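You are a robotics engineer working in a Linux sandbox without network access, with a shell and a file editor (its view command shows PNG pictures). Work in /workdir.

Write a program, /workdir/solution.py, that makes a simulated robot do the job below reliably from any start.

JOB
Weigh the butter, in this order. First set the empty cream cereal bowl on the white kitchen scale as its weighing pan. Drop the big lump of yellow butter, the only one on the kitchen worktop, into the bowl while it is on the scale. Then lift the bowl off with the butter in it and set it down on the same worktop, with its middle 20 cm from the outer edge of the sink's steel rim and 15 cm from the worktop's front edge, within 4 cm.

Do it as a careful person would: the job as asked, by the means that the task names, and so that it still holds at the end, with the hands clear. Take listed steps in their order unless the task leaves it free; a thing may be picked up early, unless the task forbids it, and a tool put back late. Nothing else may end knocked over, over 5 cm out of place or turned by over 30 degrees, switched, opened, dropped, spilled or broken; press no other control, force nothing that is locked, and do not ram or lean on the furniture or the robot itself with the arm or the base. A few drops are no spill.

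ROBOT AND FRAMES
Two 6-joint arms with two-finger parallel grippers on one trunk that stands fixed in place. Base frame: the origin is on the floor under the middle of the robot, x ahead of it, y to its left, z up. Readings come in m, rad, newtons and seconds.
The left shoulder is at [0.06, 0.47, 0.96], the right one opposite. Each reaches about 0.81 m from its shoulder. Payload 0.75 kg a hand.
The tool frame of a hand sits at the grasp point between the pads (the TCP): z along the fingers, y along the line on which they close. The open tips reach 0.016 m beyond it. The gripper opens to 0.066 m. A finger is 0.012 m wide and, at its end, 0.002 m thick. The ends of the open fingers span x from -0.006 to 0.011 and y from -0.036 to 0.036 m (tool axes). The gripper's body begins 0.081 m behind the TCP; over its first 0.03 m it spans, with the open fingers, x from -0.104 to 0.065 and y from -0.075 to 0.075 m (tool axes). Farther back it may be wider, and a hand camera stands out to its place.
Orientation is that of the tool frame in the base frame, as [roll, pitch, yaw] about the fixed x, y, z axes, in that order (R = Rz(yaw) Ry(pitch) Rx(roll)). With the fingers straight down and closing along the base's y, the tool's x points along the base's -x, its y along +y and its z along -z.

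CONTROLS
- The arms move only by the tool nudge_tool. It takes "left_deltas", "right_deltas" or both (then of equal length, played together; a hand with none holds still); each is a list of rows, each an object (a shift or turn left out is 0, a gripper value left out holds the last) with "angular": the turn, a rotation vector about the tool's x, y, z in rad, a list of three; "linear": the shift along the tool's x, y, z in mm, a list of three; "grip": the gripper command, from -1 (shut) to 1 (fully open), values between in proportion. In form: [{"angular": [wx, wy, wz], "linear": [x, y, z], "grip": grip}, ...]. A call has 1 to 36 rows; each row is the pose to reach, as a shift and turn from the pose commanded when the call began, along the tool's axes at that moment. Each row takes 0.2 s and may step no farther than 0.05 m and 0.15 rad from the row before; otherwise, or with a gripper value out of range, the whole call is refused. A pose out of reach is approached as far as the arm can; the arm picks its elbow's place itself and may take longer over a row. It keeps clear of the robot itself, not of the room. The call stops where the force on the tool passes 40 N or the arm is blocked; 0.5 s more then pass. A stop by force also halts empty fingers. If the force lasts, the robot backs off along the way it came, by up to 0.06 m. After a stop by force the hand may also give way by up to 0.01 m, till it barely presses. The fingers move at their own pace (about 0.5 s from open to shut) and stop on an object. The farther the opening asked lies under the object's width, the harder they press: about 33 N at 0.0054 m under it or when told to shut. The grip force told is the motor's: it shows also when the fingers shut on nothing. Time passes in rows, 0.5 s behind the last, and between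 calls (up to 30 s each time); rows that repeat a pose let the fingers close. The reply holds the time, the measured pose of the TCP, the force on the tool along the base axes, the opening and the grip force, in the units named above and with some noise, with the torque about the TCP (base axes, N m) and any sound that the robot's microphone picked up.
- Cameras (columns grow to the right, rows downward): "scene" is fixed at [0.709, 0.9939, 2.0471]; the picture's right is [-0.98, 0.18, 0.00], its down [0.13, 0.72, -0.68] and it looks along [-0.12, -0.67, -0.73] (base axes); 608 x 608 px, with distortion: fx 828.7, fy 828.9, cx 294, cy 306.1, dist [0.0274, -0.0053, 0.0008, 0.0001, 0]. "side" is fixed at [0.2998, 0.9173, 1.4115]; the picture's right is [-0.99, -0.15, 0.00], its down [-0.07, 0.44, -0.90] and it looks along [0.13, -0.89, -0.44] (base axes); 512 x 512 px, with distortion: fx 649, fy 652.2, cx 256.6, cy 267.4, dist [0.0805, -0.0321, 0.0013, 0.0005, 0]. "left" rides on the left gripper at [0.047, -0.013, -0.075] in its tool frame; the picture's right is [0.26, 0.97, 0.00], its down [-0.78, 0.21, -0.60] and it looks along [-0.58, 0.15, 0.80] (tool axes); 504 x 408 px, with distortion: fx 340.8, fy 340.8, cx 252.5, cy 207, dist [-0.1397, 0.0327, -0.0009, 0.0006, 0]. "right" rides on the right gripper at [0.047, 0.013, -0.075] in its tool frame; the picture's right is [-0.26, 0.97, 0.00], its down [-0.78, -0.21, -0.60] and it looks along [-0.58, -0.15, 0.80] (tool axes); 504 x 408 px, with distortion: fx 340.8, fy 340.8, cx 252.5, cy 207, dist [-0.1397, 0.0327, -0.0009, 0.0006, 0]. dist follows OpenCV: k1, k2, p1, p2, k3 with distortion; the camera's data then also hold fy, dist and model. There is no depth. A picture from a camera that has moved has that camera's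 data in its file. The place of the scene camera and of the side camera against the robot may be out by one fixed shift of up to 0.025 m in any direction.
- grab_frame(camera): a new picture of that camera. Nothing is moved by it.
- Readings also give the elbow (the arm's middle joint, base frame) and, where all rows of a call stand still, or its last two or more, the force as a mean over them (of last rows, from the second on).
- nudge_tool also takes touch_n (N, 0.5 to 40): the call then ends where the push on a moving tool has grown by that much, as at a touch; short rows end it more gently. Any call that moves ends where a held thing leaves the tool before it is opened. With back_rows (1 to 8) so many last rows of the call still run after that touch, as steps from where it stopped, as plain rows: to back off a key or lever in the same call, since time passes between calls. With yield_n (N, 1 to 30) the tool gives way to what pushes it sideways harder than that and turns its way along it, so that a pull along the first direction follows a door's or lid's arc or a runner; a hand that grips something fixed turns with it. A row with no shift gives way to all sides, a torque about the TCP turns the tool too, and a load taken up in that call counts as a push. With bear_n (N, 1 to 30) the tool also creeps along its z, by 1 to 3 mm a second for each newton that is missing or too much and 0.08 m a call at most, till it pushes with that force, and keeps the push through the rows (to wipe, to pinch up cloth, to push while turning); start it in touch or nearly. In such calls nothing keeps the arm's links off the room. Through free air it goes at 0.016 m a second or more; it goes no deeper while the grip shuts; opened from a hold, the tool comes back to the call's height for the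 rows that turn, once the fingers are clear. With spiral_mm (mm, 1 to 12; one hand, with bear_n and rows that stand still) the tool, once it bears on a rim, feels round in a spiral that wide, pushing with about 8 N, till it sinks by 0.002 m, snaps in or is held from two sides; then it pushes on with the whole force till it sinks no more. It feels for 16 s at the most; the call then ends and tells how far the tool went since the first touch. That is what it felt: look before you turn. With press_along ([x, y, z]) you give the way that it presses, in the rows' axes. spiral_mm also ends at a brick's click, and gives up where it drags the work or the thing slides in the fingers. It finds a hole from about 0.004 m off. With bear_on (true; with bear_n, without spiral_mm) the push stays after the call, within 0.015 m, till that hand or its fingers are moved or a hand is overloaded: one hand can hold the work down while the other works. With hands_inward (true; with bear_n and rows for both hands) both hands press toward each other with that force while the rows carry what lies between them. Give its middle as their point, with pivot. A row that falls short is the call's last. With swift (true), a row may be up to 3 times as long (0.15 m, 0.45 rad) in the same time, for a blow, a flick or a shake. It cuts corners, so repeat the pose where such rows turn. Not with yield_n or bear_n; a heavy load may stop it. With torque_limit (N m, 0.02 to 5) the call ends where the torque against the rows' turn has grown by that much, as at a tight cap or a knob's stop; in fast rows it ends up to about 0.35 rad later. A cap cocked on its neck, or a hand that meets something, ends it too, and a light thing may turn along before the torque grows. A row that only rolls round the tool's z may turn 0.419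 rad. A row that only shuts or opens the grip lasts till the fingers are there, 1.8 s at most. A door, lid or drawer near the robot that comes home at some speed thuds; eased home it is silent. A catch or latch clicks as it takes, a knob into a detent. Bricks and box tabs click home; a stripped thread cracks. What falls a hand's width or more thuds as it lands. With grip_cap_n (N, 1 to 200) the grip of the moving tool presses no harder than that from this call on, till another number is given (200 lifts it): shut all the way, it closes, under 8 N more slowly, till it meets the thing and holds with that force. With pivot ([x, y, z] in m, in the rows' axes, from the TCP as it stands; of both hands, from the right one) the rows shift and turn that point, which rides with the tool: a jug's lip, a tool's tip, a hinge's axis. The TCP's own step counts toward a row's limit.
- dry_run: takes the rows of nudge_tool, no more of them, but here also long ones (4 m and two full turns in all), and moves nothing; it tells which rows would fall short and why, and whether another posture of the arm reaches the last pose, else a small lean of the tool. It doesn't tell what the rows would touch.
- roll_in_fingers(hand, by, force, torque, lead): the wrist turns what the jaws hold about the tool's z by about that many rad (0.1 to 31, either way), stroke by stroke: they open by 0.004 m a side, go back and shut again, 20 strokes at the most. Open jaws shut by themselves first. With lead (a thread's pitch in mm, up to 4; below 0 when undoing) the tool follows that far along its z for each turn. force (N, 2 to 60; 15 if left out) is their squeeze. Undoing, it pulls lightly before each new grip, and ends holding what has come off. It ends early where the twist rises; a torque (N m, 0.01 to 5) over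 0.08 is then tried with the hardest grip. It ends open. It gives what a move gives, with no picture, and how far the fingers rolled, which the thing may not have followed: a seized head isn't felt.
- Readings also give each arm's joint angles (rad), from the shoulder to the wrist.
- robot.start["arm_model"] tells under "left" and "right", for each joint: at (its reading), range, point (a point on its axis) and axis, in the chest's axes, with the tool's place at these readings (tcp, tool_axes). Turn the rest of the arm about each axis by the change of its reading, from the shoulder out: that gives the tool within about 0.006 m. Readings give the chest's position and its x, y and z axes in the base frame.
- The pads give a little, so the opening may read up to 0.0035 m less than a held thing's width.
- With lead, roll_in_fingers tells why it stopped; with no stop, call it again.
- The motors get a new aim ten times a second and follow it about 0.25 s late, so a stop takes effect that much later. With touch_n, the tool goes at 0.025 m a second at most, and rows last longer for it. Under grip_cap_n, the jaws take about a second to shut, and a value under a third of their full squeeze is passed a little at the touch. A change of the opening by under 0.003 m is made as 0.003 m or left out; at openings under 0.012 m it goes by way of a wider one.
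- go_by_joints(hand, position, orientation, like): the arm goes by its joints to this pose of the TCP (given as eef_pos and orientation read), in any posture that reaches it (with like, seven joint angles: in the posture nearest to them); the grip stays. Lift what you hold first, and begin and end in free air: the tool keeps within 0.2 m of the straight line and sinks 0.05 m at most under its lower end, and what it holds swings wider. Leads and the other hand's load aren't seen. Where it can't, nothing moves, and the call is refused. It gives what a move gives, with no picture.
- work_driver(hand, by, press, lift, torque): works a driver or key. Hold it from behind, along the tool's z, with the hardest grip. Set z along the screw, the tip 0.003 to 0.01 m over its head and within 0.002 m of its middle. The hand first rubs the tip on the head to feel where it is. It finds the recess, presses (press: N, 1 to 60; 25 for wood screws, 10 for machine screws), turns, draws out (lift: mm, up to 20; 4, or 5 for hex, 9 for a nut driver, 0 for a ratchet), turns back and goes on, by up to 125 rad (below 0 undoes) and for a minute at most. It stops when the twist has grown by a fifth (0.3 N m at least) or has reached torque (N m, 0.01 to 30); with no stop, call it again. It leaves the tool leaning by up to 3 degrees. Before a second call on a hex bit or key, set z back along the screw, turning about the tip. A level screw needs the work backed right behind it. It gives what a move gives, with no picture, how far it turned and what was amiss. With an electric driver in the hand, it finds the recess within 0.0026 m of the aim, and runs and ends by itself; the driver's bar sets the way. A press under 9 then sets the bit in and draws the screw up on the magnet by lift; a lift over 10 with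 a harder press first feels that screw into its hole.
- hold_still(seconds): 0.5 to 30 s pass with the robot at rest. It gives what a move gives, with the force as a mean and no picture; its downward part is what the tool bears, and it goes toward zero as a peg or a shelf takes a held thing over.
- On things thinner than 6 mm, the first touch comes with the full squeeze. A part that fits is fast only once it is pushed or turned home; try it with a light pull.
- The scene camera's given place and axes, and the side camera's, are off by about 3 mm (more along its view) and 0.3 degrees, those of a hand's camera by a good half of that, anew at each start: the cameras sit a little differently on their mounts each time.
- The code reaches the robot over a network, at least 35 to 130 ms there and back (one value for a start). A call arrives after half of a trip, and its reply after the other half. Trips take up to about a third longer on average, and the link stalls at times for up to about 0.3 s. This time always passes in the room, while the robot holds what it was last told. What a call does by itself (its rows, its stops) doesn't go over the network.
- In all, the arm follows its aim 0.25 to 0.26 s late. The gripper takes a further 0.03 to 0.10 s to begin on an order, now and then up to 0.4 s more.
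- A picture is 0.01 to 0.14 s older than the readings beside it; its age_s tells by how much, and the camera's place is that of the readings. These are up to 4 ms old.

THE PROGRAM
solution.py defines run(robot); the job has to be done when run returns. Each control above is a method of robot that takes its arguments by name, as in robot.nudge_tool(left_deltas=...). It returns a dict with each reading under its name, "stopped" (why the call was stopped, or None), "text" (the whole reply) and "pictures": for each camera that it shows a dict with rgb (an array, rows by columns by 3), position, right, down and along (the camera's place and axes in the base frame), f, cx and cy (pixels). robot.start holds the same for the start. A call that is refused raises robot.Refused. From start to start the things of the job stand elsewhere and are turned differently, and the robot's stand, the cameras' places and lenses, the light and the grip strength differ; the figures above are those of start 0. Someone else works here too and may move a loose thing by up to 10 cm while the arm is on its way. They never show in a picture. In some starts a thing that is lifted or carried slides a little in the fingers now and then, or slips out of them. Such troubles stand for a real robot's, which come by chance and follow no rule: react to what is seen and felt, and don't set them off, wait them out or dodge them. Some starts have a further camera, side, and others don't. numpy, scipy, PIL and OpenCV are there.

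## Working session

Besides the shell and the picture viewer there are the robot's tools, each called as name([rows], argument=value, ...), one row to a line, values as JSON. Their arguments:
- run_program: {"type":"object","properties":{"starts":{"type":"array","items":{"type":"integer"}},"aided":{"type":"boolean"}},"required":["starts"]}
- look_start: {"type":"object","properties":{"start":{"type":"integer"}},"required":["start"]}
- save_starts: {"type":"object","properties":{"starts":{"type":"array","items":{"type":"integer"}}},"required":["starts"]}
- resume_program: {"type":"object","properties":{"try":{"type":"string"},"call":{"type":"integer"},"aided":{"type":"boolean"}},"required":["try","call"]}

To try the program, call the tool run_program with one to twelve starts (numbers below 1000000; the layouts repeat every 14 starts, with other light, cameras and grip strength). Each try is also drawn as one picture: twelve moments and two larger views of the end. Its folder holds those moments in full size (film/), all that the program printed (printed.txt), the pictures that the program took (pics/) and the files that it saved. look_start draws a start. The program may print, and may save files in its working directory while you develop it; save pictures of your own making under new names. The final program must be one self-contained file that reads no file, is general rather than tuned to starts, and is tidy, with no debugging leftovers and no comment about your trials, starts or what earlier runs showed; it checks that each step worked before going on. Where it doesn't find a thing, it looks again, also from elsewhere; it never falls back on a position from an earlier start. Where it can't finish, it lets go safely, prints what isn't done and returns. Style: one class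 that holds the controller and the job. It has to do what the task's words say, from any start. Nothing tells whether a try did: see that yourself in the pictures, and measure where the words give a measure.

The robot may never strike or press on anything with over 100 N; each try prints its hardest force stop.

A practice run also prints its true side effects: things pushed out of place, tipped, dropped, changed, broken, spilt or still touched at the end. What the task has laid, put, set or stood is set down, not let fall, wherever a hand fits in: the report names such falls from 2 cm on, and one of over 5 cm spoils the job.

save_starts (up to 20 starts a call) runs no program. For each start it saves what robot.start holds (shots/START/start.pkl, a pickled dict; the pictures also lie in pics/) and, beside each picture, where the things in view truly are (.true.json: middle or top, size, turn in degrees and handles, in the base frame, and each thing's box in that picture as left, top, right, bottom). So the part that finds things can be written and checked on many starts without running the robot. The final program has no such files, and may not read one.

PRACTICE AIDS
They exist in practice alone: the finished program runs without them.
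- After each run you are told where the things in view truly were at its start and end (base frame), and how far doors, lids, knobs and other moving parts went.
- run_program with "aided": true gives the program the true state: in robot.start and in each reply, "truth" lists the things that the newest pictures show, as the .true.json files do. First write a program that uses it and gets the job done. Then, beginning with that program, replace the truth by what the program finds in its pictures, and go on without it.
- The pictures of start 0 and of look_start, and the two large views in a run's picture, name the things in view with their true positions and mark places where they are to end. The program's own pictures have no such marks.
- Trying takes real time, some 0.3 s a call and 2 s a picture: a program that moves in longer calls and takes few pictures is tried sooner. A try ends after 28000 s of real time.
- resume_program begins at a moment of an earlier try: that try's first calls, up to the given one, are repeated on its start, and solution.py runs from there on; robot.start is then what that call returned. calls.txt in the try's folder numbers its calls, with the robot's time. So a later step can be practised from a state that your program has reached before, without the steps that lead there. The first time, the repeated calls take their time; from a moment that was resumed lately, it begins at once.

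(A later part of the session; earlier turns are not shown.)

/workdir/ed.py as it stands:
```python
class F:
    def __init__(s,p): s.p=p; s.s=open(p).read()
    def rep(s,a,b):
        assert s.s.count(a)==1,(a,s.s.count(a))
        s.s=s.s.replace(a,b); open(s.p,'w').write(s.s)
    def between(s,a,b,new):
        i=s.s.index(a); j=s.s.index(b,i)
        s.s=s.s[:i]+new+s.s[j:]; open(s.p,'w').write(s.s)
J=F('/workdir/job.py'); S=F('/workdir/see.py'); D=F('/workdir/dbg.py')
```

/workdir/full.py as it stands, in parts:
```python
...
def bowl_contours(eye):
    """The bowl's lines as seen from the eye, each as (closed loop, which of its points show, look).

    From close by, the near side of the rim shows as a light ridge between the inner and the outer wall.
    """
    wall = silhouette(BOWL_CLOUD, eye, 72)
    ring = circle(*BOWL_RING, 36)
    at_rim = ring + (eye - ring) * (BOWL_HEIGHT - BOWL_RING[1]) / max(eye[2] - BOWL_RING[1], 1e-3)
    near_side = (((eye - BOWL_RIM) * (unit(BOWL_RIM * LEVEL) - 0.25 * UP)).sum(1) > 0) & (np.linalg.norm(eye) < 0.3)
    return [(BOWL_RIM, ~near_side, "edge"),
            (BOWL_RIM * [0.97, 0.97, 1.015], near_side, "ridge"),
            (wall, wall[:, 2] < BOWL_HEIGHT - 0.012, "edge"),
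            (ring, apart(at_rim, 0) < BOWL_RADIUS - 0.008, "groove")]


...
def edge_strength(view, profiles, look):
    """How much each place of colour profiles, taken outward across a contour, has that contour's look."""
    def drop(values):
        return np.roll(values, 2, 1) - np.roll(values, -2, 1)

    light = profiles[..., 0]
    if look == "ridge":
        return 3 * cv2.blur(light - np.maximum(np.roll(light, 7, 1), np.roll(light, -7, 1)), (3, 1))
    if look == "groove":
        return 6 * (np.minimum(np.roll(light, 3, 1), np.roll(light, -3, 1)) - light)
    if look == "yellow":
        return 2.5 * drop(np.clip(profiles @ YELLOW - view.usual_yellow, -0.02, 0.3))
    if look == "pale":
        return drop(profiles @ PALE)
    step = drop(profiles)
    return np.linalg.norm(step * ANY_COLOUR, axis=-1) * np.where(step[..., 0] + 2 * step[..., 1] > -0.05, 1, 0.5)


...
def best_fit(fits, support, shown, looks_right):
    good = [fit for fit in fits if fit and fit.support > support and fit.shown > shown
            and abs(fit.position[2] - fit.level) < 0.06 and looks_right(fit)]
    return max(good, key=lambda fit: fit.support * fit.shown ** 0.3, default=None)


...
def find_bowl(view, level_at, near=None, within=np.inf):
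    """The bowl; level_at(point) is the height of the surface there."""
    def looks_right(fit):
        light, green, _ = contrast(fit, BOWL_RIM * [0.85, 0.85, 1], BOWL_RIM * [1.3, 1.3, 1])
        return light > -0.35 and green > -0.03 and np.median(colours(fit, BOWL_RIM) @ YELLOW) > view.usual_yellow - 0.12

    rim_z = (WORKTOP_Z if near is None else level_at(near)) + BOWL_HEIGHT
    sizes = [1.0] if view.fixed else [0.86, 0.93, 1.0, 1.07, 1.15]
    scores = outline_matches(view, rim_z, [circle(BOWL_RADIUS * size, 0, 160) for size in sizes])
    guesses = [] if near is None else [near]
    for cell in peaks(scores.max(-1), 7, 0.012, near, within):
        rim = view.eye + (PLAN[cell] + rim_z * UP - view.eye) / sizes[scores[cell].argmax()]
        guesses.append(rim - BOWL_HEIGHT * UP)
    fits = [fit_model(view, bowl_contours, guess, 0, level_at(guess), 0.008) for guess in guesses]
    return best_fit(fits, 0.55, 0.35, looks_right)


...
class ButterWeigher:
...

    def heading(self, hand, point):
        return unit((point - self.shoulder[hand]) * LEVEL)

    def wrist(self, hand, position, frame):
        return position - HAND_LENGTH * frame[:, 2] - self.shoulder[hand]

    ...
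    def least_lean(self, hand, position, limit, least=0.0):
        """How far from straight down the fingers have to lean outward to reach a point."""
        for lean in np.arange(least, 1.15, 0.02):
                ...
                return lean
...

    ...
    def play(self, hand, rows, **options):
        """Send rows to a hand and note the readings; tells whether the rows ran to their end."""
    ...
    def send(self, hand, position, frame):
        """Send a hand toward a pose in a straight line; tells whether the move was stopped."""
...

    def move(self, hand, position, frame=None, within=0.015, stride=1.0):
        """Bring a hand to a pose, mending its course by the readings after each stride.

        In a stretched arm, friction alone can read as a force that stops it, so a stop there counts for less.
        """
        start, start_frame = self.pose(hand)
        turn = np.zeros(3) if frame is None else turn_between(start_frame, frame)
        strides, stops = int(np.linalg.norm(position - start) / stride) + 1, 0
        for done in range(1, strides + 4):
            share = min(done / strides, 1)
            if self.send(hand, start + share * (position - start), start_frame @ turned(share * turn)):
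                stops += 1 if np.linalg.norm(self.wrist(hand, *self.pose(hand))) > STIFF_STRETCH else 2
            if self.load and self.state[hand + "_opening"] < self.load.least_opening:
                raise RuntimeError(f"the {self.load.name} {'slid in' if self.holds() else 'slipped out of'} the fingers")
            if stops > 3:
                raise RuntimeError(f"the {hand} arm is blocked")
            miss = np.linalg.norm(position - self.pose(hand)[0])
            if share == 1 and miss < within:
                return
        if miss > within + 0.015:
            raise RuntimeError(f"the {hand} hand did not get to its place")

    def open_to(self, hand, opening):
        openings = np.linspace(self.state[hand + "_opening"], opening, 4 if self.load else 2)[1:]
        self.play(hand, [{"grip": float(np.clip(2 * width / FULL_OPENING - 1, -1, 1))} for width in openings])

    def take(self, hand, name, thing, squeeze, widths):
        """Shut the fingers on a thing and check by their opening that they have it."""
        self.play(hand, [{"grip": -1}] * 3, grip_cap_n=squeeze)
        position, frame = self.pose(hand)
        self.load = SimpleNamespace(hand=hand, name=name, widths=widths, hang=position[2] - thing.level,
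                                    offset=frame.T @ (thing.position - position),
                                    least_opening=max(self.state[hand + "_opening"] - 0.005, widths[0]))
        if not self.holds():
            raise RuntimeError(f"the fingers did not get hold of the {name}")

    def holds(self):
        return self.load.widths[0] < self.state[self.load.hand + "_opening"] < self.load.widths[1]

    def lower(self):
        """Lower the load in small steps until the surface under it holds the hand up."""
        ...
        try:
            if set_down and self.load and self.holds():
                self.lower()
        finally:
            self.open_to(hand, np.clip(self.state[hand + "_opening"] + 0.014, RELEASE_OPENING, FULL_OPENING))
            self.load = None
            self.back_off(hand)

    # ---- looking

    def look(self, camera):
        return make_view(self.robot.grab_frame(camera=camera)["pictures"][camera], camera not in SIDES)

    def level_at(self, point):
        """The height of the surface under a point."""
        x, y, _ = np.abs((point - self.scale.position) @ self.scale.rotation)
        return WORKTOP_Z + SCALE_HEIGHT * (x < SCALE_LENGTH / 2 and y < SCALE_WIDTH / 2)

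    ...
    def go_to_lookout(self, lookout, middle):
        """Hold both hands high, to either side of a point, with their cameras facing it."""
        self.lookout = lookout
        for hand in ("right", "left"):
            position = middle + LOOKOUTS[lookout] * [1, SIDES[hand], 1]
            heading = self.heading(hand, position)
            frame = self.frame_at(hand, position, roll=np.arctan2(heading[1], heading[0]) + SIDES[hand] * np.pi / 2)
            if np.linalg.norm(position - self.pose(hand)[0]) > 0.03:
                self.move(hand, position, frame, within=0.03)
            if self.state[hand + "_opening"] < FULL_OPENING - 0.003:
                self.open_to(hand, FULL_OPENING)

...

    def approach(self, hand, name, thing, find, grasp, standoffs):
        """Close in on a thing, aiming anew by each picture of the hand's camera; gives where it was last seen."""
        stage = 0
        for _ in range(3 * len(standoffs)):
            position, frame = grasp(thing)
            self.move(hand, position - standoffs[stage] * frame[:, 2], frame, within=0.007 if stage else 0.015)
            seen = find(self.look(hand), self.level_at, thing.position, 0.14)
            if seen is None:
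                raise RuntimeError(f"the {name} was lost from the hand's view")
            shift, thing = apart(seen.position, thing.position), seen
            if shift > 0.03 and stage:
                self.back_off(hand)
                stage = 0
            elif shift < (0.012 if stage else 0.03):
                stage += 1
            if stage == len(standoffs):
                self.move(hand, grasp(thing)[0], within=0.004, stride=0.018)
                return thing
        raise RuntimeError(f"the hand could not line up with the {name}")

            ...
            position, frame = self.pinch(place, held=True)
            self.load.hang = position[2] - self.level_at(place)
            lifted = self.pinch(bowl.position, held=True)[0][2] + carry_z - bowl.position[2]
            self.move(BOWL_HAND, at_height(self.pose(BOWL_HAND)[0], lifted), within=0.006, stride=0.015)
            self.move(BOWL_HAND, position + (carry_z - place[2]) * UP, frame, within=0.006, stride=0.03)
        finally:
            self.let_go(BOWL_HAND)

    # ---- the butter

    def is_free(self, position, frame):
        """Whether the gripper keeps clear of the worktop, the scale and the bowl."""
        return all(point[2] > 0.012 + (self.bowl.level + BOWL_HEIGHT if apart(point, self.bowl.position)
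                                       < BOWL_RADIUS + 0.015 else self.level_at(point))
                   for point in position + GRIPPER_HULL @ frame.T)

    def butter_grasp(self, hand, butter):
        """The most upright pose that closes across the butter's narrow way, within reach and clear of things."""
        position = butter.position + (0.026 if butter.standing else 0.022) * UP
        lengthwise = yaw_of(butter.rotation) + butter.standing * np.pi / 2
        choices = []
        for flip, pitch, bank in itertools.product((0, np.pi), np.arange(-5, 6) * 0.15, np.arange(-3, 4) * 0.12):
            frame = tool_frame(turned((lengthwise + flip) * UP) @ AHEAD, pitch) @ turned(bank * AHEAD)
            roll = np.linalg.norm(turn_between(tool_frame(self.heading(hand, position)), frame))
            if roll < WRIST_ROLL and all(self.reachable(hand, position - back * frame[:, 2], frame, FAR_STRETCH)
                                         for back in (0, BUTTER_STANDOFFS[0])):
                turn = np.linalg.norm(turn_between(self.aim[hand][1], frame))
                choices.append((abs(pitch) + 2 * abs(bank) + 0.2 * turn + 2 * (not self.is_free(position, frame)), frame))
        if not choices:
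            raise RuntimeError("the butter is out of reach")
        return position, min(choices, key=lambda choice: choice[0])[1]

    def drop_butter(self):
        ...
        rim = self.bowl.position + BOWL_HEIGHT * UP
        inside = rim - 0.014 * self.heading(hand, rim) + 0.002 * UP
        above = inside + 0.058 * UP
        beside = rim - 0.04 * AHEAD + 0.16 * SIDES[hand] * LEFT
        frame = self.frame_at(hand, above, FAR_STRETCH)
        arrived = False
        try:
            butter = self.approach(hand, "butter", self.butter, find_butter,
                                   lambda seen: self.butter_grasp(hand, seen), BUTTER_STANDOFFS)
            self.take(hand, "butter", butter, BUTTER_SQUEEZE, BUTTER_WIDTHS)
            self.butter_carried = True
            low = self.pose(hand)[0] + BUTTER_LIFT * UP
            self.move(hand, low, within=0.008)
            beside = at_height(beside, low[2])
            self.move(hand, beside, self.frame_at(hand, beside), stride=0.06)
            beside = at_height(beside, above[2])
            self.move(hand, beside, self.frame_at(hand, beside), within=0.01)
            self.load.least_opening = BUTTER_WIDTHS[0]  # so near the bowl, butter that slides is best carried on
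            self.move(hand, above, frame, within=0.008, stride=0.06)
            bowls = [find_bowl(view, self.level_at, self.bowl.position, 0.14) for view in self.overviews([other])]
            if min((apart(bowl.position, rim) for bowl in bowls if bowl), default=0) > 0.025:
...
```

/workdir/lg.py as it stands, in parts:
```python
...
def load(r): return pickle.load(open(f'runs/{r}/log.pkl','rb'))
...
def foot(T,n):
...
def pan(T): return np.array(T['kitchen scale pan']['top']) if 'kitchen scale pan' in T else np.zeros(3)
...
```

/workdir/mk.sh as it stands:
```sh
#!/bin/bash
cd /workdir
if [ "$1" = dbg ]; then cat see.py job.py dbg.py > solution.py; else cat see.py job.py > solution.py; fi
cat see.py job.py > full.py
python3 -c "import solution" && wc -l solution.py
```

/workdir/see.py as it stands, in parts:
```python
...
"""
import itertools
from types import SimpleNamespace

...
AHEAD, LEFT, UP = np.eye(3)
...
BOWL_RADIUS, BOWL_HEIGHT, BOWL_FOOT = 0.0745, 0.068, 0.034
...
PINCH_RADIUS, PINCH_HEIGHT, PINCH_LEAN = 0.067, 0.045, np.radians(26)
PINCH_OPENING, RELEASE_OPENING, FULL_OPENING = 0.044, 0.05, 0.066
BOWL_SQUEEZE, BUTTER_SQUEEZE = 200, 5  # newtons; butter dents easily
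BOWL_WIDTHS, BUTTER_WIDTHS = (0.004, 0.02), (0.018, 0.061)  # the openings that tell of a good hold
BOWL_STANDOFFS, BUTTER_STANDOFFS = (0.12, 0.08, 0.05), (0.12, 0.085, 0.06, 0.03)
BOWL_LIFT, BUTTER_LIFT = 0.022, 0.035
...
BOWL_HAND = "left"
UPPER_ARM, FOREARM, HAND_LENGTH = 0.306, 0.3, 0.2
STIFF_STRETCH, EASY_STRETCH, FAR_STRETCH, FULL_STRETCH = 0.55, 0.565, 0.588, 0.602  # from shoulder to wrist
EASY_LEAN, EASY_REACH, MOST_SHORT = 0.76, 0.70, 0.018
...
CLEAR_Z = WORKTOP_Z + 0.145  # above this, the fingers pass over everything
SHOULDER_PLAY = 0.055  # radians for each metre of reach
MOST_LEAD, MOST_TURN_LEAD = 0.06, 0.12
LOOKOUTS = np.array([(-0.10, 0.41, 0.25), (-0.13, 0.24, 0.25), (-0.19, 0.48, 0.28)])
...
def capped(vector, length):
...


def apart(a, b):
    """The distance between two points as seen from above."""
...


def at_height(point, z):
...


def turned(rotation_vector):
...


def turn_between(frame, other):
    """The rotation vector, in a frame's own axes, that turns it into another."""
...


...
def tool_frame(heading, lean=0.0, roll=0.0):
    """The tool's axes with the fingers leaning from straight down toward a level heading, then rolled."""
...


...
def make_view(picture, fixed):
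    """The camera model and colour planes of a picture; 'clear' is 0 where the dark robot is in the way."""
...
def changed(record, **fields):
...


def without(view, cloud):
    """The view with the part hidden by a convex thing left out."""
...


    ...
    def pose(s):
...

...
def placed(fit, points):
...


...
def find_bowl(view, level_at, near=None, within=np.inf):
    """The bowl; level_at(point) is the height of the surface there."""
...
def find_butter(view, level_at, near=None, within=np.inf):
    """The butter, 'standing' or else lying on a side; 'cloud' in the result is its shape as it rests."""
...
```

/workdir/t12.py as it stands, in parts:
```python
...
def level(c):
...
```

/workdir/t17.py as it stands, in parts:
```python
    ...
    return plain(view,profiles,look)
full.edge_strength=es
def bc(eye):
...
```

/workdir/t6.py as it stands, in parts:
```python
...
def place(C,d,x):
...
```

```bash
cd /workdir && cat > e4.py <<'E'
from ed import *
J.between('    def move(self','    # ---- looking','''    def move(self, hand, position, frame=None, within=0.015, stride=1.0):
        """Bring a hand to a pose, mending its course by the readings after each stride.

        In a stretched arm, friction alone can read as a force that stops it, so a stop there counts for less.
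        """
        start, start_frame = self.pose(hand)
        turn = np.zeros(3) if frame is None else turn_between(start_frame, frame)
        strides, stops = int(np.linalg.norm(position - start) / stride) + 1, 0
        for done in range(1, strides + 4):
            share = min(done / strides, 1)
            target = start + share * (position - start) + self.droop() * UP
            if self.send(hand, target, start_frame @ turned(share * turn)):
                stops += 1 if np.linalg.norm(self.wrist(hand, *self.pose(hand))) > STIFF_STRETCH else 2
            if self.load and self.opening(hand) < self.load.least_opening:
                raise RuntimeError(f"the {self.load.name} slipped in the fingers")
            if stops > 3:
                raise RuntimeError(f"the {hand} arm is blocked")
            miss = np.linalg.norm(target - self.pose(hand)[0])
            if share == 1 and miss < within:
                return
        if miss > within + 0.015:
            raise RuntimeError(f"the {hand} hand did not get to its place")

    def open_to(self, hand, opening):
        openings = np.linspace(self.opening(hand), opening, 4 if self.load else 2)[1:]
        self.play(hand, [{"grip": float(np.clip(2 * width / FULL_OPENING - 1, -1, 1))} for width in openings])

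    def take(self, hand, name, thing, squeeze, widths):
        """Shut the fingers on a thing and check by their opening that they have it."""
        self.play(hand, [{"grip": -1}] * 3, grip_cap_n=squeeze)
        if not widths[0] < self.opening(hand) < widths[1]:
            raise RuntimeError(f"the fingers did not get a good hold of the {name}")
        position, frame = self.pose(hand)
        self.load = SimpleNamespace(name=name, least_opening=widths[0], hang=position[2] - thing.level,
                                    offset=frame.T @ (thing.position - position))

    def droop(self):
        """How much lower than it should the load hangs: a bowl that tips in the fingers wedges them apart."""
        if self.load is None or self.load.name != "bowl":
            return 0.0
        return np.clip(3.5 * (self.opening(BOWL_HAND) - SNUG_OPENING), 0, 0.03)

    def lower(self, hand):
        """Lower the load in small steps until the surface under it holds the hand up."""
        position, frame = self.pose(hand)
        resting = self.level_at(position + frame @ self.load.offset) + self.load.hang
        heights = [position[2]]
        while heights[-1] > resting - 0.005 and len(heights) < 30 and self.opening(hand) > EMPTY_OPENING:
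            steps = 2 if heights[-1] < resting + 0.012 else 6
            if len(heights) > steps and heights[-1 - steps] - heights[-1] < 0.0015 * steps:
                return
            self.send(hand, at_height(position, heights[-1] - 0.006), frame)
            heights.append(self.pose(hand)[0][2])

    def back_off(self, hand):
        """Draw a hand back along its fingers till it is clear."""
        position, frame = self.pose(hand)
        if position[2] < CLEAR_Z:
            self.move(hand, position + frame[:, 2] * (CLEAR_Z - position[2]) / min(frame[2, 2], -0.6), stride=0.022)

    def let_go(self, hand, set_down=True):
        """Set down what the hand holds, open the fingers and get clear."""
        try:
            if set_down and self.load:
                self.lower(hand)
        finally:
            self.open_to(hand, np.clip(self.opening(hand) + 0.014, RELEASE_OPENING, FULL_OPENING))
            self.load = None
            self.back_off(hand)

''')
J.rep('''    def heading(self''','''    def opening(self, hand):
        return self.state[hand + "_opening"]

    def heading(self''')
J.rep('if self.state[hand + "_opening"] < FULL_OPENING - 0.003:','if self.opening(hand) < FULL_OPENING - 0.003:')
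J.between('    def approach(self','    # ---- the butter','''    def sight(self, hand, find, near):
        """Find a thing with a hand's camera. What it seems to lean is put down to the misread wrist, within bounds."""
        seen = find(self.look(hand), self.level_at, near, 0.14)
        if seen is None:
            return None
        tcp, misread = self.pose(hand)[0], capped(seen.lean, MOST_MISREAD)
        return changed(seen, position=tcp + turned(-misread) @ (seen.position - tcp), lean=seen.lean - misread)

    def approach(self, hand, name, thing, find, grasp, standoffs):
        """Close in on a thing, aiming anew by each picture of the hand's camera; gives where it was last seen."""
        stage = 0
        for _ in range(3 * len(standoffs)):
            self.move(hand, *grasp(thing, standoffs[stage]), within=0.006 if stage else 0.015)
            seen = self.sight(hand, find, thing.position)
            if seen is None:
                raise RuntimeError(f"the {name} was lost from the hand's view")
            shift, thing = apart(seen.position, thing.position), seen
            if shift > 0.03 and stage:
                self.back_off(hand)
                stage = 0
            elif shift < (0.012 if stage else 0.03):
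                stage += 1
            if stage == len(standoffs):
                self.move(hand, grasp(thing, 0)[0], within=0.004, stride=0.018)
                return thing
        raise RuntimeError(f"the hand could not line up with the {name}")

    # ---- the bowl

    def pinch(self, foot, held=False):
        """The pose that pinches the near wall of a bowl that stands on 'foot'.

        Far out, the fingers lean more than the wall does. A held bowl then tips, and rests on its foot's near edge.
        """
        heading = self.heading(BOWL_HAND, foot)
        edge = foot - BOWL_FOOT * heading
        arm = PINCH_HEIGHT * UP - (PINCH_RADIUS - BOWL_FOOT) * heading
        lean = self.least_lean(BOWL_HAND, edge + arm + BOWL_LIFT * UP, EASY_STRETCH, PINCH_LEAN)
        tip = turned(held * (lean - PINCH_LEAN) * np.cross(heading, UP))
        return edge + tip @ arm, tool_frame(heading, lean, np.pi / 2)

    def bowl_grasp(self, bowl, standoff):
        """A pose on the way to the pinch, along which the rim passes midway between the fingertips."""
        position, frame = self.pinch(bowl.position)
        position -= standoff * tool_frame(self.heading(BOWL_HAND, position), PINCH_WAY)[:, 2]
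        return bowl.position + turned(bowl.lean) @ (position - bowl.position), turned(bowl.lean) @ frame

    def move_bowl(self, place):
        """Take the bowl by its wall, carry it just clear of the scale and set it down on a place."""
        self.open_to(BOWL_HAND, PINCH_OPENING)
        try:
            bowl = self.approach(BOWL_HAND, "bowl", changed(self.bowl, lean=np.zeros(3)), find_bowl,
                                 self.bowl_grasp, BOWL_STANDOFFS)
            self.take(BOWL_HAND, "bowl", bowl, BOWL_SQUEEZE, BOWL_WIDTHS)
            misread = bowl.position - at_height(self.bowl.position, bowl.level)
            if apart(misread, 0) > 0.03:  # so much is no misreading: the bowl was moved
                misread = misread[2] * UP
            carry_z = max(bowl.level, place[2]) + misread[2] + BOWL_LIFT
            position, frame = self.pinch(place + misread, held=True)
            self.load.hang = position[2] - place[2]
            lifted = self.pinch(bowl.position, held=True)[0][2] + carry_z - bowl.position[2]
            self.move(BOWL_HAND, at_height(self.pose(BOWL_HAND)[0], lifted), within=0.006, stride=0.015)
            self.move(BOWL_HAND, position + (carry_z - place[2] - misread[2]) * UP, frame, within=0.006, stride=0.03)
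        finally:
            self.let_go(BOWL_HAND)

''')
J.rep('def butter_grasp(self, hand, butter):','def butter_grasp(self, hand, butter, standoff):')
J.rep('''        return position, min(choices, key=lambda choice: choice[0])[1]
''','''        frame = min(choices, key=lambda choice: choice[0])[1]
        return position - standoff * frame[:, 2], frame
''')
J.rep('lambda seen: self.butter_grasp(hand, seen), BUTTER_STANDOFFS','functools.partial(self.butter_grasp, hand), BUTTER_STANDOFFS')
J.rep('''            self.butter_carried = True
''','''            self.butter_carried = True
            self.load.least_opening = self.opening(hand) - 0.005  # the lump tapers, so the fingers close as it slides
''')
S.rep('import itertools\n','import functools\nimport itertools\n')
S.rep('''PINCH_OPENING, RELEASE_OPENING, FULL_OPENING = 0.044, 0.05, 0.066
''','''PINCH_WAY = np.radians(21)  # the slant of the hand's way to it
EMPTY_OPENING, SNUG_OPENING, PINCH_OPENING, RELEASE_OPENING, FULL_OPENING = 0.003, 0.011, 0.046, 0.05, 0.066
''')
S.rep('BOWL_WIDTHS, BUTTER_WIDTHS = (0.004, 0.02),','BOWL_WIDTHS, BUTTER_WIDTHS = (0.0068, 0.018),')
S.rep('MOST_LEAD, MOST_TURN_LEAD = 0.06, 0.12','MOST_LEAD, MOST_TURN_LEAD, MOST_MISREAD = 0.06, 0.12, 0.1')
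S.rep('0.55, 0.565, 0.588, 0.602','0.55, 0.565, 0.58, 0.602')
E
python3 e4.py && ./mk.sh dbg && sed -e 's/^K=.*/K=[None,None]/' -e 's/^full.edge_strength=es//' t16.py > t17.py && python3 t17.py
```

```text
963 solution.pyTraceback (most recent call last):
  File "/workdir/t17.py", line 37, in <module>
    if len(grp)<3 or any(not x for c,r in grp for x in r) or apart(grp[0][1][2][0],grp[2][1][2][0])>.02 or (key[0]=='007_start10' and key[1]>3): continue
                                                                   ~~~~~~~~~^^^
IndexError: list index out of range
```

```bash
cd /workdir && sed -i -e 's/^K=.*/K=[None,None,None]/' t17.py && python3 t17.py | tail -2; cat > t18.py <<'E'
import lg, numpy as np, full, glob, os, sys
from multiprocessing import Pool
def one(r):
    log=lg.load(r)['log']; out=[]
    for i,e in enumerate(log):
        if e['kind']=='grab_frame' and 'survey' in e['tags']:
            cam=e['kw']['camera']; T=e['truth']; pan=lg.pan(T); v=full.make_view(e['pic'][cam],cam in('scene','side'))
            def la(p):
                x,y,_=np.abs(p-pan+[.018,0,0]); return .91+.018*(x<.11 and y<.085)
            b=full.find_bowl(v,la); tb=lg.foot(T,'cereal bowl'); tu=lg.foot(T,'butter piece')
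            w=full.without(v,full.placed(b,full.BOWL_CLOUD)) if b else v
            u=full.find_butter(w,la); inb=full.apart(tb,tu)<.05
            out.append((r,i,cam,b and full.apart(b.position,tb),inb,u and (full.apart(u.position,tu),u.position.round(3).tolist(),round(u.support,2))))
    return out
if __name__=='__main__':
    R=sum(Pool(8).map(one,[os.path.basename(d) for a in sys.argv[1:] for d in sorted(glob.glob(f'runs/{a}_*'))]),[])
    for cam in('scene','side','left','right'):
        X=[x for x in R if x[2]==cam]
        print(cam,len(X),'bowl none',sum(x[3] is None for x in X),'wrong',[(x[0],x[1]) for x in X if x[3] and x[3]>.06],'| butter none',sum(x[5] is None for x in X if not x[4]),'of',sum(not x[4] for x in X),'wrong',[(x[0],x[1],x[5][1:]) for x in X if x[5] and x[5][0]>.06])
E
python3 t18.py 009 010
```

```text
None mean [-0.1  0.1 -0.1] sd [0.4 0.4 1.5] max [1.4 1.4 6.3] [0.58, 0.64, 0.74]
38
scene 51 bowl none 4 wrong [] | butter none 2 of 26 wrong [('009_start10', 133, ([0.427, -0.103, 0.928], np.float64(0.45))), ('010_start13', 172, ([0.311, 0.298, 0.91], np.float64(0.43))), ('010_start13', 236, ([0.311, 0.292, 0.91], np.float64(0.43))), ('010_start7', 132, ([0.444, -0.062, 0.928], np.float64(0.43)))]
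side 51 bowl none 1 wrong [] | butter none 6 of 26 wrong []
left 51 bowl none 6 wrong [] | butter none 1 of 26 wrong [('009_start10', 75, ([0.605, -0.4, 0.88], np.float64(0.87)))]
right 51 bowl none 6 wrong [] | butter none 0 of 26 wrong []
```

```bash
cd /workdir && cat >> t18.py <<'E'
    print('true butter supports',np.percentile([x[5][2] for x in R if x[5] and x[5][0]<.06 and not x[4]],[0,2,5,10,50]))
    print('bowl none',[(x[0][4:],x[1],x[2],bool(x[4])) for x in R if x[3] is None])
E
python3 t18.py 009 010 | tail -2
cat > t19.py <<'E'
exec(open('t17.py').read().split("K=[")[0])
import full
src=open('full.py').read()
VAR=[('3 * cv2.blur','3 * cv2.blur'),('3 * cv2.blur','2 * cv2.blur'),('3 * cv2.blur','1.3 * cv2.blur'),('[0.97, 0.97, 1.015]','[0.96, 0.96, 1.015]'),('[0.97, 0.97, 1.015]','[0.965, 0.965, 1.025]')]
MODS=[]
for a,b in VAR:
    m={}; assert a in src; exec(src.replace(a,b).replace('best_fit(fits, 0.55,','best_fit(fits, 0.35,'),m); MODS.append(m)
K=VAR
def variant(c):
    v=make_view(c['pic'],False); la=level(c); out=[]
    for m in MODS:
        f=m['find_bowl'](v,la,c['near'],.14)
        out.append(f and (c['tcp']+turned(-f.lean)@(f.position-c['tcp']),f.lean,f.support))
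    return out
exec("if __name__"+open('t17.py').read().split("if __name__")[1])
E
python3 t19.py
```

```text
true butter supports [1. 1. 1. 1. 1.]
bowl none [('start0', 18, 'right', False), ('start10', 17, 'left', False), ('start10', 18, 'right', False), ('start5', 16, 'scene', False), ('start5', 131, 'side', True), ('start1', 17, 'left', False), ('start12', 17, 'left', False), ('start13', 18, 'right', False), ('start13', 129, 'scene', True), ('start3', 17, 'left', False), ('start3', 18, 'right', False), ('start3', 138, 'scene', True), ('start7', 17, 'left', False), ('start7', 18, 'right', False), ('start7', 193, 'scene', True), ('start9', 17, 'left', False), ('start9', 18, 'right', False)]
('3 * cv2.blur', '3 * cv2.blur') mean [0.2 0.3 0.2] sd [0.6 0.6 1.5] max [2.2 1.6 5.6] [0.58, 0.64, 0.74]
('3 * cv2.blur', '2 * cv2.blur') mean [0.3 0.3 0.1] sd [0.4 0.6 1.4] max [1.6 1.5 5.5] [0.57, 0.63, 0.73]
('3 * cv2.blur', '1.3 * cv2.blur') mean [0.3 0.3 0.1] sd [0.5 0.5 1.3] max [1.4 1.8 3.8] [0.57, 0.62, 0.71]
('[0.97, 0.97, 1.015]', '[0.96, 0.96, 1.015]') mean [-0.6 -0.4 -0.1] sd [0.4 1.1 1.5] max [1.4 5.8 6. ] [0.59, 0.64, 0.73]
('[0.97, 0.97, 1.015]', '[0.965, 0.965, 1.025]') mean [-0.6 -0.2 -0.3] sd [0.7 0.3 1.5] max [2.2 1.5 5.5] [0.57, 0.63, 0.73]
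38
```

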